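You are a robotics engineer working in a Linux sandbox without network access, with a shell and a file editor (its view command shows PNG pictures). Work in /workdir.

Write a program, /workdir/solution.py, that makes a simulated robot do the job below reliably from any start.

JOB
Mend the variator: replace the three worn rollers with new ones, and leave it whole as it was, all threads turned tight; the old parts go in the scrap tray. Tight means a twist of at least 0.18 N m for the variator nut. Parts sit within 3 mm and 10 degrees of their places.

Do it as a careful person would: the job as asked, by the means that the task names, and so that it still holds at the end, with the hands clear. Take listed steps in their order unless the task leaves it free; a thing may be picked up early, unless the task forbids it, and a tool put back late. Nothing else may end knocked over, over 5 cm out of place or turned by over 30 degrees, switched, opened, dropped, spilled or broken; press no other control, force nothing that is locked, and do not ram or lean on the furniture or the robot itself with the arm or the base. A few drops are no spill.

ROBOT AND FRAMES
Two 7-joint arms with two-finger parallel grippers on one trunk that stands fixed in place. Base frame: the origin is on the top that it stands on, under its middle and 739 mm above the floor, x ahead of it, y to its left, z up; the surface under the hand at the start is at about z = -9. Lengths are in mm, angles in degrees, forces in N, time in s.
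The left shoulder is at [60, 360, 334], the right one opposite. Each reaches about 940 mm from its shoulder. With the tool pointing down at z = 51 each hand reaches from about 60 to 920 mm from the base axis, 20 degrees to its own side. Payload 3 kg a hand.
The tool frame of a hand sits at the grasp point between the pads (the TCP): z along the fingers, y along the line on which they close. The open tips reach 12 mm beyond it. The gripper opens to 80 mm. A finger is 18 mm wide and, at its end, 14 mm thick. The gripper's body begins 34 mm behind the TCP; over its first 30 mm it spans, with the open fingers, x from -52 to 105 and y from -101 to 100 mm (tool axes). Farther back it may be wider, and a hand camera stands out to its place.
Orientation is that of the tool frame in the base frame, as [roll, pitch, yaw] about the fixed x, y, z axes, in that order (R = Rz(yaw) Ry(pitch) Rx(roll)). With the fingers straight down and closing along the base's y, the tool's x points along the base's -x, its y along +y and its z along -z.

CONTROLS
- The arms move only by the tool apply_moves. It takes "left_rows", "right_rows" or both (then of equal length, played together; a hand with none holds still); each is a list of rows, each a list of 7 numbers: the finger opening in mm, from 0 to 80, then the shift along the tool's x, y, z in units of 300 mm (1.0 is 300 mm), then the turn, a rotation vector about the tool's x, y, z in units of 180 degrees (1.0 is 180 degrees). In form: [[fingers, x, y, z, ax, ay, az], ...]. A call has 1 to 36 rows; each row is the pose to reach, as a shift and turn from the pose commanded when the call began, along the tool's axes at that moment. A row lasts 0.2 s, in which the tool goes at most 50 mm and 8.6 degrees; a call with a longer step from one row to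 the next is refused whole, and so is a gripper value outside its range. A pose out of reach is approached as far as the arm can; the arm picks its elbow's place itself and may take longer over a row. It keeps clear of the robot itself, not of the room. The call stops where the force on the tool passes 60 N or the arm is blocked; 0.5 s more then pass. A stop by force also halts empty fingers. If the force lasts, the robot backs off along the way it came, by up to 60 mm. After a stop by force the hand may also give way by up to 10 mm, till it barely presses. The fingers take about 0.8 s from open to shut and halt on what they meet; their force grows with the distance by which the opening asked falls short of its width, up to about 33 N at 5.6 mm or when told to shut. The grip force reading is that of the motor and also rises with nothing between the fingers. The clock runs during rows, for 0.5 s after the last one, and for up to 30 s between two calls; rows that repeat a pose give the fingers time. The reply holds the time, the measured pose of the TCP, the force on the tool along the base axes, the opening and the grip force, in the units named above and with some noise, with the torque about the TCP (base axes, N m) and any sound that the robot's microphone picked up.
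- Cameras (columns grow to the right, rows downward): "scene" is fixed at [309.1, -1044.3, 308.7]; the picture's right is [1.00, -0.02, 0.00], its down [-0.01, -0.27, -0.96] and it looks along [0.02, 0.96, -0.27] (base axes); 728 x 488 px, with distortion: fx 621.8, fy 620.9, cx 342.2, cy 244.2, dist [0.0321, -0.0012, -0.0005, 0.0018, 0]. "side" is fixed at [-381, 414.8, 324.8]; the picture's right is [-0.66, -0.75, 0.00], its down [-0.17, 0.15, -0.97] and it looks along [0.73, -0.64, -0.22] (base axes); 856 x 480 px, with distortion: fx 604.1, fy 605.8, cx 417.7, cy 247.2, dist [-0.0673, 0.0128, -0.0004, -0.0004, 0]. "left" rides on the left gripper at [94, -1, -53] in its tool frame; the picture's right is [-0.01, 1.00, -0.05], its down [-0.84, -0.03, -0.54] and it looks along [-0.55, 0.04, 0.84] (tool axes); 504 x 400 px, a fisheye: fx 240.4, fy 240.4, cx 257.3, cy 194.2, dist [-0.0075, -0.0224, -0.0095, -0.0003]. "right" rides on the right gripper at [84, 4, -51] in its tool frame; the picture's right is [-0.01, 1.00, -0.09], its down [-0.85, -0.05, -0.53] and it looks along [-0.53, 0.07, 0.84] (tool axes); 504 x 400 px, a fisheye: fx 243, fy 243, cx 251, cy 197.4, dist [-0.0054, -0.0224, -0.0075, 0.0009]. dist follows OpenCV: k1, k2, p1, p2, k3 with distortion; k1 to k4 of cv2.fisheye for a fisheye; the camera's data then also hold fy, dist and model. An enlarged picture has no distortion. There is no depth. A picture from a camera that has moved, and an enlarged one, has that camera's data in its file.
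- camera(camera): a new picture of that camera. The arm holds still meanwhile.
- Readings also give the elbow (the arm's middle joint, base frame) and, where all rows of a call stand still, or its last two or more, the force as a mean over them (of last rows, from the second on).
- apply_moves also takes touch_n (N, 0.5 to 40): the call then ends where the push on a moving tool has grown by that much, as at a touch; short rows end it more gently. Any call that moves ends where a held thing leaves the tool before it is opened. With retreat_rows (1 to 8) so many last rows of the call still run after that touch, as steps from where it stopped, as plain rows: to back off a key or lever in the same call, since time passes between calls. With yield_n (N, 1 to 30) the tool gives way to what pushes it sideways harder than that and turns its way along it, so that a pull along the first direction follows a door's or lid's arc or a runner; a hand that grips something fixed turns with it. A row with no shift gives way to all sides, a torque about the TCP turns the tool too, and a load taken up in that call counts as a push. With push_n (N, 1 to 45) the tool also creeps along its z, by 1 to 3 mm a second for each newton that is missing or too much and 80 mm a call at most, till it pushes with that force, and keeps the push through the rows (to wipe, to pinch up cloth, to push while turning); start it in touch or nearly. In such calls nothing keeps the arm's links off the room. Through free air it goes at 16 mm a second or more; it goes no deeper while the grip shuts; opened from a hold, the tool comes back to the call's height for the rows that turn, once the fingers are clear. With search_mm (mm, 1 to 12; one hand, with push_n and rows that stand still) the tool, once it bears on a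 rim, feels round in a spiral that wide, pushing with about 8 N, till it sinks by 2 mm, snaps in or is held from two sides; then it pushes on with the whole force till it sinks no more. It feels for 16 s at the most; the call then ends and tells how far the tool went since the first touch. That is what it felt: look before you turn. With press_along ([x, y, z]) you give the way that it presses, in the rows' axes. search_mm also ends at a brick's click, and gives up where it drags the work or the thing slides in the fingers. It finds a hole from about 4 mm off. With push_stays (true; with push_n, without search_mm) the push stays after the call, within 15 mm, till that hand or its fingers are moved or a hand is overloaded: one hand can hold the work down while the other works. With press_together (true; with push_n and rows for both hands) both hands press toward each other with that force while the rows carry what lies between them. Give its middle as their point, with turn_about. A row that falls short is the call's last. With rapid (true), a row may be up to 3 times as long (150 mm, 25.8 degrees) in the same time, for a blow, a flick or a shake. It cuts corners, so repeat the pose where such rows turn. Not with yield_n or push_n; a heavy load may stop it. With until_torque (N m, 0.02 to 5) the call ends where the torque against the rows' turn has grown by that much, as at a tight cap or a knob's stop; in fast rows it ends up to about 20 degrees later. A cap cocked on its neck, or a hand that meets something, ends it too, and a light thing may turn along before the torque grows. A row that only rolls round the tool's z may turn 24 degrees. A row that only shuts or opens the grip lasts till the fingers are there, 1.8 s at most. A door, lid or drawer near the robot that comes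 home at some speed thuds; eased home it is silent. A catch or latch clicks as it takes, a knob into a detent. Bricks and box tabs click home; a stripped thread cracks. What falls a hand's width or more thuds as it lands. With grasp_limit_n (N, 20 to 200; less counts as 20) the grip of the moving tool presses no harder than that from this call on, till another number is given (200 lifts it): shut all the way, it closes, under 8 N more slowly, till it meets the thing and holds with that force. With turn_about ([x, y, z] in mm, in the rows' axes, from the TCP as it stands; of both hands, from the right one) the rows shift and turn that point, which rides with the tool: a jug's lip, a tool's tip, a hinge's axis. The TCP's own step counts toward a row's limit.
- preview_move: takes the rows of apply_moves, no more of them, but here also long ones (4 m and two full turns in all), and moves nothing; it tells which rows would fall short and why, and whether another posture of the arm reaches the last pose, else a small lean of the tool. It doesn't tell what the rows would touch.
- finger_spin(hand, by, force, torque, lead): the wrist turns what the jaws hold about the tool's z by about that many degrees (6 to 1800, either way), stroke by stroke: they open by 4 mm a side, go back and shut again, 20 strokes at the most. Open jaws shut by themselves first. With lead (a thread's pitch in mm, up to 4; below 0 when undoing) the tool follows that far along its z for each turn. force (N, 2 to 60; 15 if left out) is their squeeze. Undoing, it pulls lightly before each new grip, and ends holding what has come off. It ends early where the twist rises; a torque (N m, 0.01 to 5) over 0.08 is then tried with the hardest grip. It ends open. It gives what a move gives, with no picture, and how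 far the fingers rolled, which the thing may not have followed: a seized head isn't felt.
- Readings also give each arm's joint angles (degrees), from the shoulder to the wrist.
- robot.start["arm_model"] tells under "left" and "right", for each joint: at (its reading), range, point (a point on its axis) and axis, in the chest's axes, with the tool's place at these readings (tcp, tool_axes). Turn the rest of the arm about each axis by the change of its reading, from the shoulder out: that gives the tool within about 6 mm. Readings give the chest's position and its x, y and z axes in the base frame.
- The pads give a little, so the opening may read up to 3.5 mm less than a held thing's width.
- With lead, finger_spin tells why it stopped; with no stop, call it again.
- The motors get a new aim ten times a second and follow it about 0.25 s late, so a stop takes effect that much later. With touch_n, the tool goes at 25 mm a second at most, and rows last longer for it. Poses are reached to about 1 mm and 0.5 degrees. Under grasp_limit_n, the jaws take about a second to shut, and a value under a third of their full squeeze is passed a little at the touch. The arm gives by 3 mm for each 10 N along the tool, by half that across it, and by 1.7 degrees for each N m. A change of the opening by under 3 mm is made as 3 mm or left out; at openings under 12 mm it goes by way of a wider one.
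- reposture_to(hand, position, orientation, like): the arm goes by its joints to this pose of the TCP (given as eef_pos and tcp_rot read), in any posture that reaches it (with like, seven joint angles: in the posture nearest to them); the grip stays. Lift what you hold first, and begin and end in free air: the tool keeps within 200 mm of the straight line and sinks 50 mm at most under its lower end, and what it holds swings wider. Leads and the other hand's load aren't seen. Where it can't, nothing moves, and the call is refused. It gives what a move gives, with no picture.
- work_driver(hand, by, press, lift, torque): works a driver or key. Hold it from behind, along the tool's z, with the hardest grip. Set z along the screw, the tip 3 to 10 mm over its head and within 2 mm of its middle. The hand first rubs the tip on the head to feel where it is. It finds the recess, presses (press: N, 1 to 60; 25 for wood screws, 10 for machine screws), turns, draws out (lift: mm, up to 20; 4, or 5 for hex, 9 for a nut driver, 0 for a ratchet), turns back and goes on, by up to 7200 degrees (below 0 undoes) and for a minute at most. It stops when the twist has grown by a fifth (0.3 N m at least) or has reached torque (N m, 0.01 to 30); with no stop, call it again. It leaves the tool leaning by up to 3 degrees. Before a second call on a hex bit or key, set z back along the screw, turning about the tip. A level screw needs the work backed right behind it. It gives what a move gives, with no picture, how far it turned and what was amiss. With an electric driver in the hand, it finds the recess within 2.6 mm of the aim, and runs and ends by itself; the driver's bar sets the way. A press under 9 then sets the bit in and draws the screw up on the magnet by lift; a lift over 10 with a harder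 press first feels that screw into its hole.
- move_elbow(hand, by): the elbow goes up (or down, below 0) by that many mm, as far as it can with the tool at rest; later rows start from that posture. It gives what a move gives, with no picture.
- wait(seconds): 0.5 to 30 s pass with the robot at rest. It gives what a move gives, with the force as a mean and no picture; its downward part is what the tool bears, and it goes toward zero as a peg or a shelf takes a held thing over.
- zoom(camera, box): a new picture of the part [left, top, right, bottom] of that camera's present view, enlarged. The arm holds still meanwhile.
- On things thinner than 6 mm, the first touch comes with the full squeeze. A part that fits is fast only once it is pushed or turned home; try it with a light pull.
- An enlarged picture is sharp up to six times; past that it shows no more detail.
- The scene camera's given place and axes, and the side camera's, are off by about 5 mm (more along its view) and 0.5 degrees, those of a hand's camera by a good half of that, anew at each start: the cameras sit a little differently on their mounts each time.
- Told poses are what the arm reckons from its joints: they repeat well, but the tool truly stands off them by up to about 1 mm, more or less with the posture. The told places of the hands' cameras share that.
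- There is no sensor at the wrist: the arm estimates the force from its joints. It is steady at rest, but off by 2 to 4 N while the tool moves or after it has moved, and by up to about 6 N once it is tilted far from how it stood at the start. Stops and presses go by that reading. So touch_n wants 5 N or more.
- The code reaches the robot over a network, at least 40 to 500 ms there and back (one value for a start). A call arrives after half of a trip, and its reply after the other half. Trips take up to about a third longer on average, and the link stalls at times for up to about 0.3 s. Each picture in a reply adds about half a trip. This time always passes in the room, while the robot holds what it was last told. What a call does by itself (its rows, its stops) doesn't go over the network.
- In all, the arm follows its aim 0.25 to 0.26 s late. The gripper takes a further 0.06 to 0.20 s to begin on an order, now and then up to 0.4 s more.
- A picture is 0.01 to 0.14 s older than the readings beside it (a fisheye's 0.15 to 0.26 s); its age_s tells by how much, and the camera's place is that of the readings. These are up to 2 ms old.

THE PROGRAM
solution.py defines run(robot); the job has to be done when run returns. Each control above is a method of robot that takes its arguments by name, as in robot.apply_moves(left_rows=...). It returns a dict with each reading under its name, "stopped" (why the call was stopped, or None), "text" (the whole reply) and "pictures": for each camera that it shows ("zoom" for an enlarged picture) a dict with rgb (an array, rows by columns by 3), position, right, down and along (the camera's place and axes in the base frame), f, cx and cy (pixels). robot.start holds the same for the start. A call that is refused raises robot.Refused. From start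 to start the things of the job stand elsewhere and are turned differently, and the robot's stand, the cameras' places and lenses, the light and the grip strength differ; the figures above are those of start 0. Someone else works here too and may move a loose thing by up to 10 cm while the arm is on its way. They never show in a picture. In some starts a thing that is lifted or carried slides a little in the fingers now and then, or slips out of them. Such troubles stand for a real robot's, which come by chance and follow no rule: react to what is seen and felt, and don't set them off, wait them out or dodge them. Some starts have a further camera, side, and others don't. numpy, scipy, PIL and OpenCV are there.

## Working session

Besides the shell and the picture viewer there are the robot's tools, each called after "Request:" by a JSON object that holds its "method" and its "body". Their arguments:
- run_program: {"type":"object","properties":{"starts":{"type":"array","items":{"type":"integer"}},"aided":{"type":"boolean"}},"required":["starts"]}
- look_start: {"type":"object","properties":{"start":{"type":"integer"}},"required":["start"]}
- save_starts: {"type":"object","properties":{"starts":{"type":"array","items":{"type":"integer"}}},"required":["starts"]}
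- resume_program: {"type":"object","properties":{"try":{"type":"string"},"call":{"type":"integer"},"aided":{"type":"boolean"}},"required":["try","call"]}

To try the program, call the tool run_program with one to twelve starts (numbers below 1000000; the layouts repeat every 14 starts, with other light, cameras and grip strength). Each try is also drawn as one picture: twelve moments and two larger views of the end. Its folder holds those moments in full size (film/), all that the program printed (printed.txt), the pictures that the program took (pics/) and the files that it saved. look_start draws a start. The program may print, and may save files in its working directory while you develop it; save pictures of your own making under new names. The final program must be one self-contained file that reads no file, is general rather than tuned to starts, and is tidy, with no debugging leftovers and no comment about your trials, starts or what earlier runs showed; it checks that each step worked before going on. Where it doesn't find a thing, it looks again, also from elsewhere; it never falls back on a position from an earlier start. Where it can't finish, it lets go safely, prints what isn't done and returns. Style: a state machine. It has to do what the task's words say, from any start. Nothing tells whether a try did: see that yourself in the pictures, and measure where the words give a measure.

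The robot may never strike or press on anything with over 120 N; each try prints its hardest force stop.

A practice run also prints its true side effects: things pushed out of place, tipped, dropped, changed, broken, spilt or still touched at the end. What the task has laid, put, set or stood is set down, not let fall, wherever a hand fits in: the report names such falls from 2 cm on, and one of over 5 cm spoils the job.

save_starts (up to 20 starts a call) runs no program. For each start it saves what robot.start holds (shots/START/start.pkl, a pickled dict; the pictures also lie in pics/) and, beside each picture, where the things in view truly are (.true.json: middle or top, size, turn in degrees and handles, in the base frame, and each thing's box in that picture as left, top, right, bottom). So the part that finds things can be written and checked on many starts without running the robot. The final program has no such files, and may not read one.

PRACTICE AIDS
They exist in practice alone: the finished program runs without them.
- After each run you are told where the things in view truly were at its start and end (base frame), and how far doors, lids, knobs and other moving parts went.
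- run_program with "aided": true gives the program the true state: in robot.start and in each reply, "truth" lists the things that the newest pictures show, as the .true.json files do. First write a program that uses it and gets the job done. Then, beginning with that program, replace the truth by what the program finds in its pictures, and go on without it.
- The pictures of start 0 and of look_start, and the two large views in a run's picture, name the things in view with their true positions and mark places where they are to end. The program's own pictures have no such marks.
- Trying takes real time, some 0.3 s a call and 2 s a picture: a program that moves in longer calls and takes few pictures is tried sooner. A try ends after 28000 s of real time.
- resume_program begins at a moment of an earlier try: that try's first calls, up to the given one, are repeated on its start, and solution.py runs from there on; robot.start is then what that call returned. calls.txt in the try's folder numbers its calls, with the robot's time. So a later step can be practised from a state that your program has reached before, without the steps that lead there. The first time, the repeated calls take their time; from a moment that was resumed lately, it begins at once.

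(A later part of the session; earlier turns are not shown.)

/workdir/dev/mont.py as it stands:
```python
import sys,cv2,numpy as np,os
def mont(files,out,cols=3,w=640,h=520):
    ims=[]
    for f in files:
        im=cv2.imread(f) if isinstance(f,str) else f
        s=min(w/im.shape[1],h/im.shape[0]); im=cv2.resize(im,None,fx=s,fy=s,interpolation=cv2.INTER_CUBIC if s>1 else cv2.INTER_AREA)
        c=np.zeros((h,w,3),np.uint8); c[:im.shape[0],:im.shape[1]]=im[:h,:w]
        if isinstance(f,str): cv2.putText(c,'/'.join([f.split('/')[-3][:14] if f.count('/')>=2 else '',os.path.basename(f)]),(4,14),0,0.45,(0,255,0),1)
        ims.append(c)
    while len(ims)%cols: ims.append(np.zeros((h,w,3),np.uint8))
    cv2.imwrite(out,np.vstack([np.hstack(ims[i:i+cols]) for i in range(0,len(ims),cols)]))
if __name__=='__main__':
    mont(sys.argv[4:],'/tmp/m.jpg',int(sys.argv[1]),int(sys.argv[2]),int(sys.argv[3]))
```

```bash
cd /workdir && sed -n 420,840p dev/p3_job.py
```

```text
        """Opens the fingers a little and draws them up; gives what they held."""
        self.check_load()
        item, self.held = self.held, None
        item.pose, item.misses = self.arm.pose @ item.pose, 0
        self.last_seen = item.pose.p
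        self.arm.jaws(self.arm.width + 1 + play)
        self.arm.move(self.arm.pose.raised(height))
        return item

    def slide_to(self, goal):
        """Takes the variator by its middle and slides it over the table to a pose."""
        arm, scale = self.arm, self.design.scale
        self.visit_shaft(self.work_yaw())
        width = (12 * scale, self.design.parts["plate"].width, *[self.design.parts["gear"].width] * 3)[self.level]
        arm.jaws(width + 22)
        grip = pointing(self.variator.p + UP * 63.3 * scale, self.work_yaw(), 0, UP * FINGER_TIP)
        arm.move(grip.raised(48))
        if not arm.creep(grip if self.measured else grip.raised(-14)):
            arm.move(arm.pose.raised(3))
        self.close_on(width, "variator")
        end = goal @ self.variator.inverse() @ arm.pose
        self.variator = None
        arm.move(end, step=5)
        arm.jaws(width + 12)
        arm.move(arm.pose.at_height(self.table + CLEAR))
        self.variator = goal
        self.sight_variator()

    def grip_nut(self, turn):
        """Grips the nut by its flats, with the wrist about this far from its middle."""
        yaw = self.arm.easy_yaw(self.variator.p) + turn
        nut = self.top_part(yaw)
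        nut.pose.p[:2] = self.variator.p[:2]
        self.grasp(nut, nut.part.grasp(nut.pose, yaw), nut.part.width, 8.5)
        return nut

    def regrip_nut(self, nut, turn):
        """After a stroke by this turn, goes back by as much for a new grip."""
        nut.pose = nut.pose.raised(-turn / 360 * self.design.pitch)
        self.arm.jaws(nut.part.width + 8.5)
        self.arm.roll(-turn)
        self.arm.move(pointing(nut.part.grasp(nut.pose, 0).p, facing(self.arm.pose)))
        self.close_on(nut.part.width, "nut")

    def ways_to_take(self, item):
        """Grips on a lying thing that have room, best first: (tool pose, width, play)."""
        part, outward = item.part, heading(item.pose.p - self.arm.shoulder)
        usual = -30 if item.yaw is None else item.yaw - outward
        ways = [(part.grasp(item.pose, outward + turn, lean), part.width, 8)
                for turn, lean in ((usual, 0), (0, 25), (60, 0), (-120, 0))]
        if part is self.design.roller:
            yaw = nearest_turn(item.pose.yaw, outward, 180)
            ways[:0] = [(pointing(item.middle + UP * 1.3, yaw + turn, lean, PAD_CORNER),
                         self.design.roller_length, 5) for turn, lean in ((0, LEAN), (0, 38), (180, 10))]
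        around = np.vstack([self.variator.place(self.design.bulk)]
                           + [other.outline() for other in self.lying if other is not item])
        ways = [(tool, width, play) for tool, width, play in ways
                if not in_way(tool, width + play, around)]
        tall = self.bench.points[self.bench.tall][::7] + UP * 80
        ways.sort(key=lambda way: part.name in STACK and in_way(way[0], 0, tall))
        first = item.misses % max(len(ways), 1)
        return ways[first:] + ways[:first]

    # States

    def make_room(self):
        """Takes the right arm out of the left one's way."""
        self.idle_arm.travel([[RIGHT_REST]], 0)

    def survey(self):
        """Finds the variator and the board, and maps the bench."""
        design = self.design
        for wide in self.lookouts():
            if not self.variator:
                self.variator, _ = self.find_blue(wide, design.variator[self.level], design.foot, 62)
                self.home = self.home or self.variator
            if self.variator and not self.bench:
                board, close = self.find_blue(wide, design.board_edges, design.board)
                self.bench = board and Bench(wide, close, board, self.variator, design)
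            if self.variator and self.bench:
                return
        raise Setback("the variator or the roller board is not in sight")

    def slide_near(self):
        """Slides the variator to where the hand can lean over each of its seats."""
        place = self.bench.work_place(self.variator, self.lying, self.margin)
        if place:
            self.slide_to(place)
        self.placed = True

    def measure(self):
        """Learns the camera's mount and the variator's size by sight, and its height by touch."""
        arm, rough, sightings = self.arm, self.variator, []
        for turn, height in ((110, 225), (110, 135), (0, 135), (0, 225), (-110, 225), (-110, 135)):
            hover = pointing(rough.p + UP * height, arm.easy_yaw(rough.p) + turn)
            arm.travel([[hover]], self.table + CLEAR)
            view = self.look(rough.place(drum(80, 10, 60)))
            score, pose = match(view, self.design.variator[self.level], view.at_any_size(rough),
                                16, (3, 3, 5, 1, 1, 2), cell=0.6)
            if score < 0.55:
                self.variator, self.placed = None, False
                raise Setback("the variator is not where it was")
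            sightings.append((view, pose))
        mount, scale, variator = calibrate(arm.mount, sightings)
        gear = Design(scale).parts["gear"]
        on_gear = pointing(variator.p + UP * (gear.seat + gear.height + FINGER_TIP), facing(arm.pose))
        arm.jaws(32 * scale)
        arm.move(on_gear.raised(28))
        if arm.creep(on_gear.raised(10), step=3) and not arm.creep(on_gear.raised(-10), step=0.6):
            error = arm.pose.p[2] - on_gear.p[2]
        else:
            raise Setback("the gear is not felt where it is seen")
        print("  CAL", mount.p - arm.mount.p, round(scale, 4), variator.p, round(error, 2))
        arm.mount, self.design = mount.raised(-error), Design(scale)
        self.variator = variator.raised(error)
        self.table, self.measured, self.bench = self.variator.p[2], True, None
        arm.move(hover)
        arm.jaws(80)

    def undo_nut(self):
        """Unscrews the nut stroke by stroke, till a light pull lifts it."""
        arm, lead = self.arm, self.design.pitch * STROKE / 360
        nut = self.grip_nut(-STROKE / 2)
        arm.roll(-1, PRESS)
        arm.roll(-39, step=5)
        arm.roll(40 - STROKE, -lead - PRESS)
        for _ in range(11):
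            self.regrip_nut(nut, -STROKE)
            hold = arm.pose.inverse() @ Pose(nut.pose.p, about("z", facing(arm.pose) - nut.part.grip))
            arm.roll(-STROKE, -lead)
            near_the_end = nut.pose.p[2] > self.table + self.design.shaft_top - 6
            if near_the_end and arm.creep(arm.pose.raised(7), step=1):
                self.level -= 1
                self.lift(Item(nut.kind, nut.part, arm.pose @ hold), 20)
                return
        raise Setback("the nut does not come off")

    def take_off(self):
        """Lifts the top part off the shaft."""
        item = self.top_part(self.work_yaw())
        rise = self.design.shaft_top - item.part.seat
        self.grasp(item, item.part.grasp(item.pose, self.work_yaw()), item.part.width, 8)
        self.level -= 1
        self.lift(item, rise + 10)

    def lay_down(self):
        """Lays the held part on a free place of the board or the table."""
        item, others, plate = self.held, list(self.lying), self.design.parts["plate"]
        if self.level:
            spots = self.bench.spots(plate, self.variator, others)
            others += [Item("plate", plate, spot) for spot in spots[:1]]
        hand = item.pose.inverse()
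        goals = [spot.turned("z", -facing(hand)) @ hand
                 for spot in self.bench.spots(item.part, self.variator, others)]
        if not goals:
            raise Setback(f"there is no free place for the {item.kind}")
        goal = goals[0]
        try:
            options = [[goal.raised(40), goal] for goal in goals]
            goal = goals[self.arm.travel(options, self.table + CLEAR)]
            if not 1 < self.lower(goal.raised(-4), 28, 28) < 7:
                raise Setback(f"the place for the {item.kind} is not flat")
        except Setback:
            self.bench.shun(goal.p)
            raise
        self.let_go(8, 55)
        item.pose, item.yaw = Pose(self.bench.ground(item.pose.p), item.pose.R).levelled(), facing(goal)
        if not self.sight_lying(item, 8):
            raise Setback(f"the {item.kind} is not seen where it was laid")
        self.lying.append(item)

    def inspect(self):
        """Sees what lies in each seat of the open variator."""
        yaw, roller = nearest_turn(self.work_yaw(), facing(self.arm.pose), 60), self.design.roller
        seats = dict.fromkeys(SEATS, ASKEW)
        for turn in (0, 60, -60):
            view = self.visit_shaft(yaw + turn)
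            view.hide(self.variator.place(drum(7, 50, self.design.shaft_top)))
            places = {angle: self.variator @ self.design.seat(angle)
                      for angle in SEATS if seats[angle] == ASKEW}
            if self.cream is None:
                colours = [view.colour(seat.place(roller.patch)) for seat in places.values()]
                self.cream = np.median(sorted(colours, key=sum)[WORN_COUNT:], axis=0)
            for angle, seat in places.items():
                seats[angle] = self.stuff(view, roller, seat)
                if seats[angle] == NEW:
                    score, pose = match(view, roller.shape, [seat], 3, ON_GROUND)
                    if score < 0.42 or apart(pose.p, seat.p) > 2.5 or gap(pose, seat)[1] > 9:
                        seats[angle] = ASKEW
            if ASKEW not in seats.values():
                break
        self.seats = seats
        self.renewed = len(self.seats_with(NEW)) == len(SEATS)

    def extract(self):
        """Pinches a worn roller by its ends and lifts it out of its seat."""
        angle = self.seats_with(WORN, ASKEW)[0]
        kind, play = (WORN, 3.6) if self.seats[angle] == WORN else (NEW, 8)
        try:
            item = Item(kind, self.design.roller, self.visit_seat(angle))
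        except OutOfReach:
            self.placed, self.margin = False, self.margin + 20
            raise
        grip = pointing(item.middle + UP * 3.2, item.pose.yaw, LEAN, PAD_CORNER)
        self.grasp(item, grip, self.design.roller_length, play, 16)
        self.seats[angle] = None
        self.lift(item, 30)

    def sight_tray(self, view, middle, half):
        score, pose = find_slabs(view, (*middle[:2], self.table), half, RED, TRAY_SIZE)[0]
        print("  tray", round(float(score), 2), pose.p, round(pose.yaw))
        self.tray = pose if score > 0.57 else None
        return self.tray

    def in_tray(self, place):
        return self.tray and all(abs(self.tray.inverse().place(place)[:2]) < np.divide(TRAY_SIZE[:2], 2))

    def find_tray(self):
        if not any(self.sight_tray(wide, BENCH_MIDDLE, BENCH_HALF) for wide in self.lookouts()):
            raise Setback("the scrap tray is not in sight")

    def scrap(self):
        """Sets the held roller down in the scrap tray."""
        tray, yaw = self.tray, heading(self.arm.shoulder - self.tray.p)
        floor = tray.raised(TRAY_FLOOR + self.held.part.height / 2)
        in_row = floor.place((30 * (self.scrapped - 1), 0, 0))
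        nearest = min(floor.place(box((76, 46, 0))), key=lambda spot: apart(spot, LEFT_BASE))
        goals = [pointing(spot, yaw, lean, self.held.middle)
                 for spot, lean in ((in_row, 25), (in_row, 36), (nearest, 36), (nearest, 46))
                 if apart(spot, LEFT_BASE) < 790 + 2.5 * lean or lean > 40]
        goal = goals[self.arm.travel([[goal.at_height(self.table + CLEAR), goal] for goal in goals],
                                     self.table + CLEAR)]
        if not self.sight_tray(self.look(), tray.p, 220) or apart(self.tray.p, tray.p) > 20:
            raise Setback("the scrap tray is not where it was")
        if self.lower(goal.shifted(self.tray.p - tray.p).raised(-3), 45, 45) > 23:
            raise Setback("the roller does not get down into the tray")
        self.check_load()
        self.scrapped += 1
        self.let_go(6, 50)

    def hunt(self):
        """Looks for a kind of thing whose place is not known: on the shaft, then on the bench."""
        kind, design = self.missing()[0], self.design
        near = self.bench.board.p if self.last_seen is None or kind == NEW else self.last_seen
        if kind == STACK[self.level]:
            self.visit_shaft(self.work_yaw())
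            if self.sight_on_shaft(kind):
                self.level += 1
                return
        forms = [design.parts[kind]] if kind in STACK else [design.roller, design.standing_roller]
        count = len(self.seats_with(None)) if kind == NEW else 1
        self.arm.jaws(80)
        for wide in self.lookouts():
            places = find_blobs(wide, (*BENCH_MIDDLE, self.table + 12), BENCH_HALF, forms[0].radius, 24)
            for place in sorted(places, key=lambda place: apart(place, near)):
                if apart(place, self.variator.p) < 60 or self.in_tray(place) or any(
                        apart(place, item.pose.p) < item.part.radius + 4 for item in self.lying):
                    continue
                for part in forms:
                    item = Item(kind, part, Pose(self.bench.ground(place)))
                    if self.sight_lying(item, part.radius, 0.55):
                        self.lying.append(item)
                        count -= 1
                        break
                if not count:
                    break
            if kind not in self.missing():
                return
        raise Setback(f"the {kind} is not in sight")

    def fetch(self):
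        """Picks up the thing that is wanted next."""
        def ease(item):
            ways = self.ways_to_take(item)
            return -item.misses, -ways[0][1] if ways else -99, apart(item.pose.p, LEFT_BASE)

        item = max((item for item in self.lying if item.kind == self.wanted()), key=ease)
        for _ in range(3):
            ways, before = self.ways_to_take(item), item.pose
            if not ways:
                break
            hover = self.table + np.interp(apart(before.p, LEFT_BASE), (200, 320), (75, CLEAR))
            tool, width, play = ways[self.arm.travel([[way[0].raised(50), way[0]] for way in ways], hover)]
            self.arm.jaws(width + play)
            if not self.sight_lying(item, 12):
                self.lying.remove(item)
                self.last_seen = before.p
                raise Setback(f"the {item.kind} is not where it was")
            turn = nearest_turn(item.pose.yaw - before.yaw, 0, item.part.period)
            if apart(item.pose.p, before.p) < 6 and abs(turn) < 12:
                item.misses += 1
                tool = Pose(item.pose.p, about("z", turn)) @ tool.shifted(-before.p)
                self.grasp(item, tool, width, play, 22)
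                self.lying.remove(item)
                self.lift(item, 30)
                return
        raise Setback(f"the fingers find no way to the {item.kind}")

    def seat_roller(self):
        """Lowers the held roller into an empty seat, as far as the fingers fit."""
        seat = self.visit_seat(self.seats_with(None)[0])
        self.sight_load()
        goal = pointing(seat.p + UP * self.held.part.height / 2, seat.yaw, LEAN, self.held.middle)
        lowest = pointing(seat.p + UP * 15 * self.design.scale, seat.yaw, LEAN, PAD_CORNER)
        self.insert(goal.at_height(max(goal.p[2], lowest.p[2])), 16, 1.8, SIDEWAYS)
        self.seats = None
        self.let_go(4, 85)

    def put_on(self):
        """Puts the held part on the shaft."""
        arm, item, part = self.arm, self.held, self.held.part
        yaw = arm.easy_yaw(self.variator.p) + STROKE / 2 if item.kind == "nut" else self.work_yaw()
        yaw = nearest_turn(self.variator.yaw + facing(item.pose.inverse()), yaw, part.period)
        self.visit_shaft(yaw, back=30 if item.kind == "plate" else 0)
        height = self.design.shaft_top - 5
        in_line = self.line_up()
        self.insert(in_line.raised(height), 18, 3.4, AROUND)
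        if item.kind == "plate":
            self.insert(in_line.raised(part.seat + 12), height - part.seat - 12, 2.8, AROUND)
            in_line, height = self.line_up(), part.seat + 12
        if item.kind != "nut":
            self.insert(in_line.raised(part.seat - 1.5), height - part.seat + 1.5, 2.8, TURNED)
        self.let_go(8, self.table + CLEAR - arm.pose.p[2])
        self.level += 1
        self.top_part(yaw)

    def run_down_nut(self):
        """Screws the nut down stroke by stroke, till the twist rises."""
        nut = self.grip_nut(STROKE / 2)
        for _ in range(10):
            if not self.arm.roll(STROKE, self.design.pitch * STROKE / 360, until_torque=0.15):
                break
            self.regrip_nut(nut, STROKE)
        self.arm.jaws(nut.part.width + 8.5)
        self.nut_down = True

    def tighten(self):
        """Presses the variator on the table by its nut, and turns the nut till it is tight."""
        arm = self.arm
        nut = self.grip_nut(45)
        if nut.pose.p[2] < self.table + nut.part.seat + 2.5:
            arm.roll(-6, PRESS, step=2)
            slack = []
            for _ in range(4):
                arm.roll(0.5)
                slack.append(arm.torque)
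            twists = [0.0]
            while len(twists) < 50 and not self.tight:
                arm.roll(2.5)
                twists.append(arm.torque - np.mean(slack))
                self.tight = min(twists[-2:]) > TWIST
        arm.roll(0.1, -PRESS)
        arm.jaws(nut.part.width + 8.5)
        if not self.tight:
            self.nut_down = False
            raise Setback("the nut is not tight yet")
        self.top_part(facing(arm.pose))

    def slide_back(self):
        """Slides the variator back to where it stood."""
        self.slide_to(self.home.at_height(self.table))

    def recover(self):
        """Takes stock of what the hand holds, and draws it clear."""
        arm = self.arm
        arm.jaws(arm.opening)
        if self.held and arm.width < 5:
            print(f"The {self.held.kind} was dropped.")
            if self.held.kind in (WORN, NEW):
                self.seats = None
            self.held, self.last_seen = None, arm.pose.p
        if not self.held and not arm.opening:
            arm.jaws(min(arm.width + 7, 80))
        arm.move(arm.pose.at_height(max(arm.pose.p[2], arm.headroom)), step=6)

    def undone(self):
        """What is still to do."""
        steps = {"the worn rollers are not all in the scrap tray": self.scrapped >= WORN_COUNT,
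                 "the new rollers are not all in their seats": self.renewed,
                 f"not back on the shaft: {', '.join(STACK[self.level:])}": self.level == len(STACK),
                 "the nut is not tightened": self.tight}
        return [step for step, done in steps.items() if not done]

    def leave(self):
        """Takes the hand clear, after laying down what it may still hold."""
        for step in (self.recover, self.lay_down, self.recover, self.lay_down, self.withdraw):
            try:
                if self.held or step != self.lay_down:
                    step()
            except (Setback, self.arm.robot.Refused) as setback:
                print(f"LEAVE: {setback}")

    def withdraw(self):
        self.arm.follow(self.arm.approach(self.arm.pose, self.arm.headroom)[1::-1])


def run(robot):
    job, setbacks = Job(robot), Counter()
    state = job.next_state()
    for _ in range(120):
        if state is State.DONE or max(setbacks.values(), default=0) > PATIENCE:
            break
        print(state.name)
        try:
            getattr(job, state.name.lower())()
            state = job.next_state()
        except (Setback, robot.Refused) as setback:
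            print(f"{state.name}: {setback}")
            setbacks[state, str(setback)] += 1
            state = State.RECOVER
    job.leave()
    print(f"Not done: {'; '.join(job.undone())}." if job.undone() else "Done: the variator is mended.")
```

```bash
cd /workdir && cat dev/debug.py dev/ed.py dev/resume.py dev/st.sh dev/lf.sh dev/exp.sh dev/held.py dev/moves.py dev/show.py; ls runs | tail -30
```

```text
# ============================================================ DEBUG WRAPPER (not in final build)
import pickle as _pickle, time as _time, traceback as _tb
np.set_printoptions(precision=1, suppress=True, linewidth=200)
_LOG = {"views": [], "matches": []}
_TRUTH = []
_FILE = open("log.txt", "w", buffering=1)
_print = print


def print(*a):
    _print(*a, file=_FILE)
    if str(a[0]).startswith(("Done", "Not done")):
        _print(*a)


class _Spy:
    def __init__(self, robot):
        self._r, self.start, self.Refused, self.n = robot, robot.start, robot.Refused, 0

    def __getattr__(self, name):
        def call(**kw):
            global _TRUTH
            self.n += 1
            side = kw.get("hand") or kw.get("camera") or ("left" if "left_rows" in kw else "right")
            extra = {k: v for k, v in kw.items() if not k.endswith("_rows") and k not in ("hand", "camera", "position", "orientation", "like")}
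            try:
                r = getattr(self._r, name)(**kw)
            except self.Refused as e:
                print(f"  #{self.n} {name} REFUSED {e}")
                raise
            if r.get("truth") and r.get("pictures"):
                _TRUTH = r["truth"]
            if name == "preview_move":
                if "fall short" in r["text"]:
                    print(f"  #{self.n} preview: {r['text'].split('short: ')[1].replace('(1 is at the shoulder)', '').split(' posture')[0][:130]}")
            elif "time_s" in r and side + "_eef_pos" in r:
                p = Pose(r[side + "_eef_pos"], about("xyz", r[side + "_tcp_rot"]))
                sound = [l for l in r["text"].split("\n") if "sound" in l.lower() or "heard" in l.lower()]
                print(f"  #{self.n} {side[0]} {name[:5]}{len(kw.get(side + '_rows', []))} t{r['time_s']} {p.p} y{nearest_turn(facing(p), 0):.1f} l{leaning(p):.1f}"
                      f" w{r[side + '_width']} F{np.array(r[side + '_contact_force'])} Mz{r[side + '_moment'][2]}"
                      f" J{np.array(r[side + '_joint angles']).round().astype(int).tolist()} {extra or ''} {(r['stopped'] or '')[:75]} {sound or ''}")
            return r
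        return call


_look, _match, _run = Arm.look, match, run


def _spy_look(self, points=None):
    v = _look(self, points)
    v.index = len(_LOG["views"])
    v.call = self.robot.n
    v.truth = _TRUTH
    _LOG["views"].append(dict(picture={k: x for k, x in v.picture.items() if k != "rgb"}, call=v.call,
                              camera=(v.camera.p, v.camera.R), tool=(v.tool.p, v.tool.R), width=self.width, truth=_TRUTH))
    return v


def match(view, shape, guesses, radius, spread, *a, **k):
    t = _time.process_time()
    score, pose = _match(view, shape, guesses, radius, spread, *a, **k)
    who = "<".join(f.name for f in _tb.extract_stack()[-2:-4:-1])
    print(f"  #{view.call} v{view.index} m{len(_LOG['matches'])} {who} score {score:.2f} at {pose.p} off {pose.p - guesses[0].p}"
          f" yaw {pose.yaw:.1f} tilt {pose.tilt:.1f} ({_time.process_time() - t:.1f}s)")
    _LOG["matches"].append(dict(view=view.index, shape=dict(shape.__dict__, lie=(shape.lie.p, shape.lie.R)), guesses=[(g.p, g.R) for g in guesses], radius=radius,
                                spread=spread, a=a, k=k, score=score, pose=(pose.p, pose.R), who=who, open=np.packbits(view.open)))
    return score, pose


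Arm.look = _spy_look
import zlib as _zlib, io as _io, base64 as _b64
_next_state, _init = Job.next_state, Job.__init__
_RESUME = None


class _Out(_pickle.Pickler):
    def persistent_id(self, o):
        return "robot" if isinstance(o, _Spy) else o.__name__ if isinstance(o, type) and o.__module__ == Job.__module__ else None


def _spy_next_state(self):
    state = {k: v for k, v in self.__dict__.items()}
    for arm in (self.arm, self.idle_arm):
        arm.lens = dict(arm.lens, rgb=np.zeros(np.shape(arm.lens["rgb"]), np.uint8))
    b = _io.BytesIO()
    _Out(b).dump(state)
    _LOG.setdefault("jobs", {})[self.arm.robot.n] = _zlib.compress(b.getvalue(), 1)
    return _next_state(self)


def _spy_init(self, robot):
    if not _RESUME:
        return _init(self, robot)
    u = _pickle.Unpickler(_io.BytesIO(_zlib.decompress(_b64.b64decode(_RESUME[1]))))
    u.persistent_load = lambda name: robot if name == "robot" else globals()[name]
    self.__dict__.update(u.load())
    robot.n = _RESUME[0]
    exec(_RESUME[2], globals(), dict(job=self))


Job.next_state, Job.__init__ = _spy_next_state, _spy_init


def run(robot):
    try:
        _run(_Spy(robot))
    finally:
        _pickle.dump(_LOG, open("percept.pkl", "wb"))
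def edit(name,*pairs):
    f=f'/workdir/dev/{name}.py'; s=open(f).read()
    for a,b in zip(pairs[::2],pairs[1::2]):
        assert s.count(a)==1,(s.count(a),a)
        s=s.replace(a,b)
    open(f,'w').write(s)
"""resume.py RUN CALL [code] : debug build that starts from the job state saved at or before CALL"""
import sys,pickle,base64,subprocess,zlib
jobs=pickle.load(open(f'/workdir/runs/{sys.argv[1]}/percept.pkl','rb'))['jobs']
n=max(k for k in jobs if k<=int(sys.argv[2]))
subprocess.run(['/workdir/dev/build.sh','debug'])
open('/workdir/solution.py','a').write(f"\n_RESUME = ({n}, {base64.b64encode(zlib.compress(zlib.decompress(jobs[n]),9))!r}, {' '.join(sys.argv[3:])!r})\n")
print('resume at call',n)
#!/bin/bash
# st.sh RUN... : states (abbreviated) with setbacks and their call numbers
for r in "$@"; do for d in /workdir/runs/$r*; do echo "== $(basename $d)"; awk '/^  #/{n=substr($1,2)+0} /^[A-Z_]+$/{if($1!="RECOVER"){split($1,a,"_"); printf "%s ", tolower(substr(a[1],1,4))}; next} /^[A-Z]/{printf "[%d %s] ", n, $0}' $d/log.txt | sed 's/make surv \(slid \)\?meas surv undo lay take lay take lay take lay insp find/…/; s/the //g'; echo; done; done
#!/bin/bash
# lf.sh RUN FROM TO : full log between two call numbers
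awk -v a=$2 -v b=$3 '/^  #/{n=substr($1,2)+0} n>=a && n<=b' /workdir/runs/$1/log.txt | sed -E "s/ \([0-9.]+s\)//; s/ +/ /g; s/\[ /[/g; s/J\[[^]]*\]//; s/\{'touch_n': 7.0\}/T/; s/stopped in row ([0-9]+) \(left hand\): the force on the tool changed.*/STOP\1/; s/ l apply/ a/; s/sight_//; s/score //" | cut -c1-${4:-170}
#!/bin/bash
# exp.sh FILE : debug build whose run() is the experiment in FILE
cd /workdir; cat dev/p1_vision.py dev/p2_arm.py dev/p3_job.py $1 dev/debug.py > solution.py
"""held.py RUN : true place of whatever is between the fingers, in the tool frame"""
import sys; sys.path.insert(0,'/workdir/dev')
from t_common import *
T=Try(sys.argv[1])
for i,v in enumerate(T.views):
    tool=Pose(*v['tool'])
    for t in v['truth']:
        if 'centre' in t and np.linalg.norm(t['centre']-tool.p)<30 and (len(sys.argv)<3 or sys.argv[2] in t['name']):
            print(f"v{i} #{v['call']}",t['name'],tool.inverse().place(t['centre']).round(1),'yaw',round((facing(tool)-t['yaw'])%360),'tilt',t.get('tilt'),'w',v['width'])
"""moves.py RUN... : things whose true place jumped between two views while not in the hand"""
import sys; sys.path.insert(0,'/workdir/dev')
from t_common import *
for r in sys.argv[1:]:
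  for d in sorted(glob.glob(f'/workdir/runs/{r}*')):
    T=Try(d); last={}
    for i,v in enumerate(T.views):
        tool=Pose(*v['tool'])
        for t in v['truth']:
            if 'yaw' not in t or 'centre' not in t or 'roller' in t['name'] and 'board' not in t['name']: continue
            c=np.array(t['centre']); o=last.get(t['name'])
            if o and apart(c,o[0])>3 and abs(c[2]-o[0][2])<12 and (c[2]<25 or t['name'] in('variator pulley','variator leaflet')):
                print(T.name,t['name'],f"#{o[1]}->#{v['call']}",o[0],c,o[2],t['yaw'])
            last[t['name']]=(c,v['call'],t['yaw'])
"""show.py run m3 m4 v7 ... [run2 m1 ...] -> /tmp/m.jpg"""
import sys; sys.path.insert(0,'/workdir/dev')
from t_common import *
ims=[]
for a in sys.argv[1:]:
    if a[0]=='m': ims.append(T.draw(int(a[1:])))
    elif a[0]=='v': ims.append(overlay(T.view(int(a[1:])),text=f'{T.name} {a}'))
    else: T=Try(a)
n=len(ims); cols=min(n,3) if n<=6 else 4 if n<=12 else 6
w=520 if n<=6 else 420 if n<=12 else 300
mont(ims,'/tmp/m.jpg',cols,w,w)
008_start0
010_start11
010_start2
011_start10
011_start11
011_start12
011_start2
011_start6
011_start7
012_start0
013_start0
014_start1
014_start12
015_start1
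015_start11
015_start12
015_start2
016_start11
016_start12
016_start2
017_start12
018_start0
018_start11
018_start12
018_start2
018_start3
019_start12
020_start12
021_start12
022_start12
```

```bash
cd /workdir && cat /tmp/x0.py; ls /tmp/x*.py; dev/lf.sh 022_start12 0 9999 | tail -70; cat dev/t_common.py
```

```text
def make(robot):
    lens=dict({'position': [485.2, 107.0, 310.4], 'right': [0.0603, 0.9971, 0.048], 'down': [0.8346, -0.0768, 0.5455], 'along': [0.5476, 0.0071, -0.8368], 'f': 237.2, 'cx': 258.4, 'cy': 188.0, 'fy': 237.2, 'dist': [0.0126, -0.0258, -0.0051, -0.0002], 'model': 'fisheye', 'age_s': 0.246},rgb=np.zeros((400,504,3)))
    robot.start=dict(robot.start,pictures=dict(left=lens,right=lens),arm_model={"left": {"at": [22.44, 9.13, 4.23, 118.3, -0.93, 52.63, 27.26], "range": [[-164.0, 164.0], [-99.0, 99.0], [-164.0, 164.0], [6.0, 174.0], [-164.0, 164.0], [-33.0, 179.0], [-209.0, 119.0]], "point": [[60.0, 360.0, 0.0], [60.0, 360.0, 0.0], [106.3, 340.9, 312.0], [179.1, 304.2, 299.0], [495.7, 143.4, 131.3], [495.7, 143.4, 131.3], [574.0, 103.3, 24.3]], "axis": [[0.0, 0.0, -1.0], [0.3818, 0.9242, 0.0], [-0.1466, 0.0606, -0.9873], [0.448, 0.894, -0.0117], [-0.707, 0.3623, 0.6073], [0.4569, 0.8895, 0.0013], [-0.0002, -0.0013, 1.0]], "slides": [False, False, False, False, False, False, False], "tcp": [574.1, 103.4, -75.7], "tool_axes": [[-1.0, -0.0013, -0.0002], [-0.0013, 1.0, 0.0013], [0.0002, 0.0013, -1.0]]}, "right": {"at": [1.74, -0.56, 0.62, 116.08, 0.01, 64.5, 2.36], "range": [[-164.0, 164.0], [-99.0, 99.0], [-164.0, 164.0], [6.0, 174.0], [-164.0, 164.0], [-33.0, 179.0], [-209.0, 119.0]], "point": [[60.0, -360.0, 0.0], [60.0, -360.0, 0.0], [56.9, -360.1, 316.0], [139.3, -356.7, 316.8], [521.1, -341.0, 225.9], [521.1, -341.0, 225.9], [609.0, -337.4, 118.9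]], "axis": [[0.0, 0.0, 1.0], [-0.0303, 0.9995, 0.0], [-0.0098, -0.0003, 1.0], [-0.0412, 0.9992, -0.0001], [0.9017, 0.0371, -0.4307], [-0.0411, 0.9992, 0.0001], [-0.0002, 0.0001, -1.0]], "slides": [False, False, False, False, False, False, False], "tcp": [609.0, -337.3, 18.9], "tool_axes": [[-1.0, 0.0001, 0.0002], [0.0001, 1.0, 0.0001], [-0.0002, 0.0001, -1.0]]}})
    job=Job(robot); job.arm.mount=Pose([87.1928944621647, 3.829974852682369, -48.36526590008418],np.array([[-0.062306004021216096, -0.8368702855873147, -0.5438438075071884], [0.9970909241110127, -0.07616350193193677, 0.002968169286196331], [-0.04390502156195625, -0.5420767898319125, 0.8391812098749435]])); job.arm.opening=0.0; job.arm.headroom=133
    job.design=Design(0.9476); job.table=-1.7; job.measured=True; job.variator=Pose((280.3,-89.7,-1.7),about("z",-117))
    return job
/tmp/x.py
/tmp/x0.py
 #1 a2 t805.2 [279.9 -90.3 89.7] y112.2 l0.2 w25.7 F[-1.6 1.1 0.2] Mz0.18  
 #2 a6 t806.9 [299. -89.8 186. ] y112.2 l-0.3 w25.7 F[-1.8 -0.7 0.3] Mz0.09  
 #3 l repos0 t812.2 [300.1 -89.6 190. ] y-48.9 l0.0 w25.7 F[-1.2 1. 0. ] Mz0.13  
 #5 a5 t813.8 [280.3 -89.5 133.1] y-48.9 l0.0 w25.7 F[-1.2 -0.6 -0.3] Mz0.07  
 #6 v0 m0 variator<visit_shaft 0.74 at [279.4 -89.1 -2. ] off [-0.9 0.6 -0.3] yaw -116.9 tilt 0.1
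 #7 v1 m1 on_shaft<top_part 0.85 at [279.6 -88.8 75.9] off [0.3 0.1 -6.1] yaw -97.6 tilt 0.0
 on shaft nut 0.03
 #8 a2 t815.1 [280.3 -89.5 133.2] y-48.9 l0.0 w25.7 F[-1.1 -0.7 -0.2] Mz0.06  
 #9 a4 t816.5 [279. -88.8 102.3] y-67.6 l0.1 w25.7 F[-3.2 0.2 0.7] Mz0.22  
 #10 a3 t817.7 [279.3 -89.4 98.4] y-67.5 l0.1 w25.7 F[-2.5 0.1 0.5] Mz0.14  T 
 #11 a3 t818.9 [279.3 -89.4 94.4] y-67.6 l-0.2 w25.7 F[-2.1 -0.1 0.6] Mz0.04  T 
 #12 a3 t820.0 [279.8 -88.5 90.4] y-67.5 l-0.2 w25.7 F[-2.3 0.2 0.2] Mz0.2  T 
 #13 a2 t821.2 [279.6 -88.9 90.4] y-67.5 l0.3 w16.8 F[-3.4 0.1 2.8] Mz0.25  
 #14 a1 t821.9 [279.6 -88.9 90.4] y-68.6 l0.3 w16.8 F[-4.8 2.5 10.4] Mz0.23  
 #15 a4 t823.3 [279.6 -88.9 90.4] y-72.6 l0.3 w16.8 F[-3.9 3.5 9.9] Mz0.15  
 #16 a4 t824.7 [279.6 -89. 90.4] y-76.6 l0.2 w16.8 F[-4. 2. 9.9] Mz0.21  
 #17 a4 t826.0 [279.6 -89. 90.4] y-80.3 l0.0 w16.8 F[-2.9 0. 8.4] Mz0.32  
 #18 a4 t827.4 [279.6 -89. 90.4] y-84.4 l-0.3 w16.8 F[-3.4 -0.3 8.6] Mz0.35  
 #19 a4 t828.8 [279.6 -89. 90.3] y-88.3 l-0.3 w17.2 F[-3.8 0.7 9.8] Mz0.34  
 #20 a4 t830.1 [279.6 -89.2 90.2] y-91.9 l0.0 w17.2 F[-3.5 1.6 10.3] Mz0.56  
 #21 a4 t831.5 [279.6 -89.3 90.2] y-96.0 l-0.3 w17.2 F[-4.7 -0.2 9.5] Mz0.48  
 #22 a4 t832.9 [279.6 -89.5 90.2] y-100.0 l-0.2 w17.9 F[-2.8 0.3 9.9] Mz0.57  
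 #23 a4 t834.2 [279.5 -89.6 90.1] y-104.0 l-0.2 w18.3 F[-4.3 0.4 9.5] Mz0.44  
 #24 a4 t835.6 [279.5 -89.5 89.9] y-108.2 l-0.2 w18.7 F[-1.7 -0.4 8. ] Mz0.41  
 #25 a4 t837.0 [279.6 -89.3 89.7] y-112.1 l-0.1 w19.1 F[-2.2 -0.4 6.8] Mz0.3  
 #26 a4 t838.3 [279.8 -89. 89.5] y-116.3 l-0.2 w19.1 F[-1.9 0.7 7.8] Mz0.36  
 #27 a4 t839.7 [279.8 -88.9 89.3] y-120.2 l0.0 w19.1 F[-2.8 0.7 6.8] Mz0.31  
 #28 a4 t841.1 [279.9 -88.8 89.1] y-124.8 l0.2 w19.1 F[-3.8 2. 7.4] Mz0.12  
 #29 a4 t842.4 [279.9 -89.1 89. ] y-128.5 l0.2 w19.1 F[-2.6 1.7 4.8] Mz0.11  
 #30 a4 t843.8 [280.3 -88.7 88.9] y-132.7 l0.1 w19.1 F[-3.3 2.1 5.8] Mz0.14  
 #31 a4 t845.1 [280.1 -88.9 88.8] y-136.8 l0.1 w18.7 F[-2.5 1.2 4.8] Mz-0.04  
 #32 a4 t846.5 [280.1 -89. 88.6] y-140.9 l0.0 w18.3 F[-2.3 2.3 5.6] Mz-0.04  
 #33 a4 t847.9 [280.3 -88.9 88.5] y-145.1 l0.2 w17.6 F[-1.4 2.6 4.9] Mz-0.07  
 #34 a4 t849.2 [280. -88.9 88.3] y-149.1 l0.3 w17.2 F[-1.3 1.4 3.9] Mz0.01  
 #35 a4 t850.6 [280.1 -88.8 88.1] y-152.4 l-0.1 w17.2 F[-1.3 -0.3 3.1] Mz0.32  
 #36 a4 t851.9 [280.2 -88.8 88.1] y-156.3 l-0.1 w17.2 F[-0.4 -0.3 -0.3] Mz0.2  
 #37 a4 t853.3 [280.2 -88.9 88.1] y-160.4 l-0.1 w17.2 F[2.4 0.3 1.7] Mz0.38  
 #38 a4 t854.7 [280.2 -88.9 88.1] y-164.1 l0.0 w17.2 F[2.6 -1.5 1.4] Mz0.35  
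 #39 a4 t856.0 [280.1 -88.9 88. ] y-168.2 l0.1 w17.2 F[1.5 -2.2 2. ] Mz0.44  
 #40 a4 t857.4 [280.1 -88.9 88. ] y-172.2 l0.1 w17.2 F[-1.1 -2.6 2.5] Mz0.53  
 #41 a4 t858.8 [280.1 -88.9 88. ] y-176.3 l0.1 w17.2 F[0.8 -3.4 2.4] Mz0.48  
 #42 a4 t860.1 [280. -88.8 88. ] y179.9 l0.2 w17.2 F[0.5 -3.6 3.3] Mz0.41  
 #43 a4 t861.5 [280. -88.9 88. ] y175.8 l0.1 w17.2 F[0.8 0.7 3.8] Mz0.45  
 #44 a4 t862.9 [279.8 -88.4 88.1] y172.1 l0.0 w17.2 F[-1.2 0.6 5.1] Mz0.54  
 #45 a4 t864.2 [279.8 -88.3 88.1] y168.0 l-0.0 w17.6 F[-0.1 -0.1 5. ] Mz0.41  
 #46 a4 t865.6 [279.8 -88.3 88.1] y163.7 l0.0 w17.9 F[-2.1 -0.3 5.6] Mz0.4  
 #47 a4 t866.9 [279.7 -88.3 88.1] y159.9 l0.1 w18.3 F[-1.1 0.1 5.2] Mz0.4  
 #48 a4 t868.3 [279.7 -88.4 88.1] y155.9 l0.2 w18.7 F[-1.8 -0.6 4.6] Mz0.41  
 #49 a4 t869.7 [279.6 -88.4 88.1] y151.9 l0.2 w19.1 F[-1.7 -0.5 4.8] Mz0.47  
 #50 a4 t871.0 [279.4 -88.3 88.1] y147.8 l0.2 w19.1 F[-2. 0. 4.3] Mz0.44  
 #51 a4 t872.4 [279.3 -88.4 88.1] y143.5 l-0.2 w19.1 F[-0.9 -0.6 4.2] Mz0.3  
 #52 a4 t873.8 [279.3 -88.3 88.1] y139.6 l-0.1 w19.1 F[-0.8 -0.7 3.1] Mz0.31  
 #53 a4 t875.1 [279.3 -88.4 88.1] y135.5 l-0.0 w19.1 F[-1.1 -0.2 3.6] Mz0.22  
 #54 a4 t876.5 [279.3 -88.2 88. ] y131.3 l0.0 w19.1 F[0. 0.7 2.6] Mz0.21  
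 #55 a4 t877.9 [279.3 -88.3 88. ] y127.3 l0.0 w18.7 F[0. -0.1 2.9] Mz0.13  
 #56 a4 t879.2 [279.3 -88.4 88. ] y123.3 l0.1 w18.3 F[0. 1.6 4.7] Mz0.03  
 #57 a4 t880.6 [279.3 -88.5 88. ] y118.9 l0.1 w17.9 F[-0.6 0.4 5.2] Mz0.01  
 #58 a4 t881.9 [279.3 -88.6 88. ] y114.8 l0.1 w17.2 F[0.3 1.6 4.7] Mz-0.06  
 #59 a2 t883.5 [279.2 -88.6 87.9] y114.9 l0.1 w29.2 F[-0.9 0.5 0.3] Mz0.12  
 #61 a6 t885.3 [279.4 -88.6 132.1] y115.5 l0.0 w29.2 F[-2.3 1. 0.6] Mz0.14  
 #62 v2 m2 variator<visit_shaft 0.77 at [278.7 -87.7 -1.9] off [-0.6 1.2 -0.2] yaw -118.9 tilt 0.3
 #63 v3 m3 on_shaft<top_part 0.76 at [278.7 -88. 75.8] off [-0. -0.1 -6.2] yaw -98.1 tilt 0.0
 on shaft nut -0.31
import sys,pickle,time,glob,os
sys.path.insert(0,'/workdir/dev')
for _f in ('p1_vision','p2_arm','p3_job'):
    if os.path.exists(f'/workdir/dev/{_f}.py'): exec(compile(open(f'/workdir/dev/{_f}.py').read(),f'/workdir/dev/{_f}.py','exec'))
from mont import mont
np.set_printoptions(precision=2,suppress=True,linewidth=160)
class Try:
    """the views and matches of a debug run"""
    def __init__(s,folder):
        s.dir=folder if os.path.isdir(folder) else '/workdir/runs/'+folder
        s.name=os.path.basename(s.dir.rstrip('/'))
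        d=pickle.load(open(s.dir+'/percept.pkl','rb')); s.views,s.matches=d['views'],d['matches']
        s.files=sorted([f for f in glob.glob(s.dir+'/pics/*.png') if not os.path.basename(f).startswith('000_')],key=lambda f:int(os.path.basename(f).split('_')[0]))
        s.files=s.files[len(s.files)-len(s.views):]
    def view(s,i):
        v=s.views[i]; pic=dict(v['picture'],rgb=cv2.imread(s.files[i])[...,::-1])
        return View(pic,Pose(*v['camera']),Pose(*v['tool']),v['width'])
    def match(s,j):
        m=s.matches[j]; v=s.view(m['view']); sh=Shape.__new__(Shape); sh.__dict__.update(m['shape']); sh.lie=Pose(*sh.lie)
        v.open=np.unpackbits(m['open'])[:v.open.size].reshape(v.open.shape)
        return v,sh,Pose(*m['pose']),m
    def draw(s,j):
        v,sh,p,m=s.match(j); return overlay(v,[(sh,p)],text=f"{s.name} m{j} {m['who'][:18]} {m['score']:.2f}")
def overlay(view,items=(),z=2,text=''):
    im=np.clip(view.rgb[...,::-1],0,255).astype(np.uint8).copy()
    im[view.open==0]=(im[view.open==0]*0.8+np.array([0,0,35])).astype(np.uint8)
    im=cv2.resize(im,None,fx=z,fy=z,interpolation=cv2.INTER_CUBIC)
    for shape,pose in items:
        _,_,px,_=view.edges(shape,pose)
        for x,y in px: cv2.circle(im,(int(round((x+.5)*z-.5)),int(round((y+.5)*z-.5))),2,(0,255,0),-1)
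    cv2.putText(im,text,(4,30),0,1.1,(0,255,255),2)
    return im
```

View /workdir/start0/pics/000_scene.png

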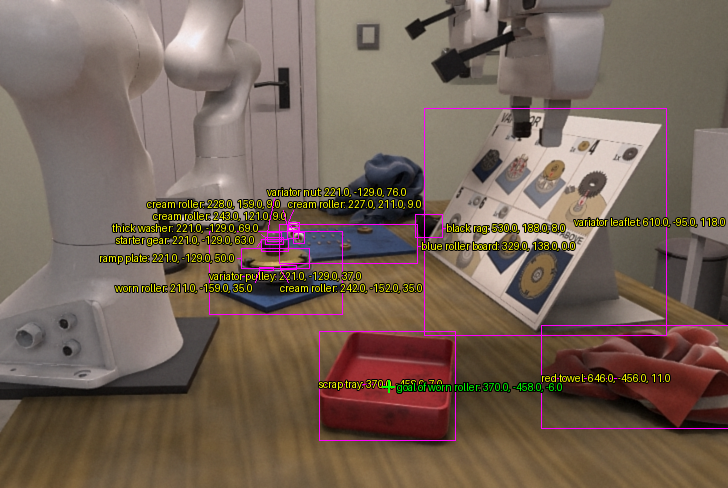

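```bash
cd /workdir && dev/st.sh 018 | cut -c1-900; grep -n "^SCRAP" runs/018_start0/log.txt | head; awk '/^SCRAP$/{c++} c>=1' runs/018_start0/log.txt | grep -E "repos|preview|SCRAP|EXTRACT|REFUSED" | sed -E 's/ +/ /g; s/F\[[^]]*\]//' | cut -c1-230 | head -40
```

```text
== 018_start0
… extr scra [189 SCRAP: left arm does not reach [ 355. -418.  126.]] scra [207 SCRAP: left arm does not reach [ 355. -418.  126.]] scra [225 SCRAP: left arm does not reach [ 355. -418.  126.]] scra [243 SCRAP: left arm does not reach [ 355. -418.  126.]] scra [261 SCRAP: left arm does not reach [ 355. -418.  126.]] [275 Not done: worn rollers are not all in scrap tray; new rollers are not all in their seats; not back on shaft: plate, gear, washer, nut; nut is not tightened.] 
== 018_start11
… extr scra extr scra extr scra hunt fetc seat insp fetc seat insp hunt fetc [372 FETCH: new roller is not where it was] hunt fetc seat insp fetc [499 FETCH: plate is not where it was] hunt fetc [510 FETCH: fingers find no way to plate] fetc [512 FETCH: fingers find no way to plate] fetc [514 FETCH: fingers find no way to plate] fetc [516 FETCH: fingers find no way to plate] fetc [518 FETCH: fingers find no way to plate] [523 Not done: not back on shaft: plate, gear, washer, nut; nut is not tightened.] 
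== 018_start12
… extr scra extr scra extr scra hunt fetc seat [261 SEAT_ROLLER: new roller does not go into its place] seat insp fetc seat insp fetc seat insp fetc put fetc put fetc put fetc put [477 PUT_ON: nut does not go into its place] put [499 PUT_ON: nut does not go into its place] lay fetc put [539 PUT_ON: nut does not go into its place] put [559 PUT_ON: nut does not go into its place] lay fetc put [599 PUT_ON: nut does not go into its place] [611 Not done: not back on shaft: nut; nut is not tightened.] 
== 018_start2
… extr scra extr scra extr scra hunt fetc [287 FETCH: fingers met something beside new roller] fetc seat insp fetc [323 FETCH: fingers met something beside new roller] fetc [335 FETCH: fingers met something beside new roller] fetc lay fetc seat insp hunt fetc seat insp fetc put fetc put fetc put fetc put [560 PUT_ON: nut does not go into its place] put [584 PUT_ON: nut does not go into its place] lay fetc put [627 PUT_ON: nut does not go into its place] put [633 PUT_ON: nut has shifted in fingers] lay fetc put run tigh [698 TIGHTEN: nut is not tight yet] run tigh [724 TIGHTEN: nut is not tight yet] run tigh [760 TIGHTEN: nut is not tight yet] run tigh [786 TIGHTEN: nut is not tight yet] run tigh [886 TIGHTEN: nut is not tight yet] [891 Not done: nut is not tightened.] 
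== 018_start3
… extr scra extr scra extr scra [230 SCRAP: scrap tray is not where it was] find scra [242 SCRAP: scrap tray is not where it was] find scra [254 SCRAP: scrap tray is not where it was] find scra [269 SCRAP: scrap tray is not where it was] [271 The worn roller was dropped.] insp hunt find fetc scra [306 SCRAP: scrap tray is not where it was] [314 LEAVE: place for worn roller is not flat] [321 LEAVE: place for worn roller is not flat] [322 Not done: worn rollers are not all in scrap tray; new rollers are not all in their seats; not back on shaft: plate, gear, washer, nut; nut is not tightened.] 
181:SCRAP
198:SCRAP: the left arm does not reach [ 355. -418.  126.]
202:SCRAP
219:SCRAP: the left arm does not reach [ 355. -418.  126.]
223:SCRAP
240:SCRAP: the left arm does not reach [ 355. -418.  126.]
244:SCRAP
261:SCRAP: the left arm does not reach [ 355. -418.  126.]
265:SCRAP
282:SCRAP: the left arm does not reach [ 355. -418.  126.]
SCRAP
 #175 reposture_to REFUSED it found no way there; nothing moved
 #176 l repos0 t293.9 [ 355.2 -160.4 190.1] y110.8 l36.0 w13.3  Mz0.0 J[41, 18, 28, 131, 64, -7, 110] 
 #177 preview: row 1, 2, 3 (row 1: the arm would meet the other arm; short by 116.0 mm and 0.0 degrees; another
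 #178 reposture_to REFUSED it found no way there; nothing moved
 #179 reposture_to REFUSED it found no way there; nothing moved
 #180 reposture_to REFUSED it found no way there; nothing moved
 #181 l repos0 t295.5 [ 355. -160.5 190. ] y110.8 l36.0 w13.3  Mz0.01 J[41, 18, 28, 131, 64, -7, 110] 
 #182 preview: row 1, 2, 3 (row 1: the arm would meet the other arm; short by 116.0 mm and 0.0 degrees; another
 #183 reposture_to REFUSED it found no way there; nothing moved
 #184 reposture_to REFUSED it found no way there; nothing moved
 #185 reposture_to REFUSED it found no way there; nothing moved
 #186 l repos0 t297.1 [ 355. -160.5 190. ] y110.8 l36.0 w13.3  Mz0.01 J[41, 18, 28, 131, 64, -7, 110] 
 #187 preview: row 1, 2, 3 (row 1: the arm would meet the other arm; short by 116.0 mm and 0.0 degrees; another
 #188 reposture_to REFUSED it found no way there; nothing moved
 #189 reposture_to REFUSED it found no way there; nothing moved
SCRAP: the left arm does not reach [ 355. -418. 126.]
SCRAP
 #193 reposture_to REFUSED it found no way there; nothing moved
 #194 l repos0 t302.1 [ 355. -159.5 190.1] y110.8 l36.0 w13.3  Mz0.04 J[41, 18, 29, 131, 65, -7, 110] 
 #195 preview: row 1, 2, 3 (row 1: the arm would meet the other arm; short by 118.0 mm and 0.0 degrees; another
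 #196 reposture_to REFUSED it found no way there; nothing moved
 #197 reposture_to REFUSED it found no way there; nothing moved
 #198 reposture_to REFUSED it found no way there; nothing moved
 #199 l repos0 t303.6 [ 354.9 -159.5 190.1] y110.8 l36.0 w13.3  Mz0.04 J[41, 18, 29, 131, 65, -7, 110] 
 #200 preview: row 1, 2, 3 (row 1: the arm would meet the other arm; short by 118.0 mm and 0.0 degrees; another
 #201 reposture_to REFUSED it found no way there; nothing moved
 #202 reposture_to REFUSED it found no way there; nothing moved
 #203 reposture_to REFUSED it found no way there; nothing moved
 #204 l repos0 t305.3 [ 355. -159.5 190.1] y110.8 l36.0 w13.3  Mz0.04 J[41, 18, 29, 131, 65, -7, 110] 
 #205 preview: row 1, 2, 3 (row 1: the arm would meet the other arm; short by 118.0 mm and 0.0 degrees; another
 #206 reposture_to REFUSED it found no way there; nothing moved
 #207 reposture_to REFUSED it found no way there; nothing moved
SCRAP: the left arm does not reach [ 355. -418. 126.]
SCRAP
 #211 reposture_to REFUSED it found no way there; nothing moved
 #212 l repos0 t310.3 [ 355. -159.5 190.1] y110.8 l36.0 w13.3  Mz0.04 J[41, 18, 29, 131, 65, -7, 110] 
 #213 preview: row 1, 2, 3 (row 1: the arm would meet the other arm; short by 118.0 mm and 0.0 degrees; another
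 #214 reposture_to REFUSED it found no way there; nothing moved
 #215 reposture_to REFUSED it found no way there; nothing moved
```

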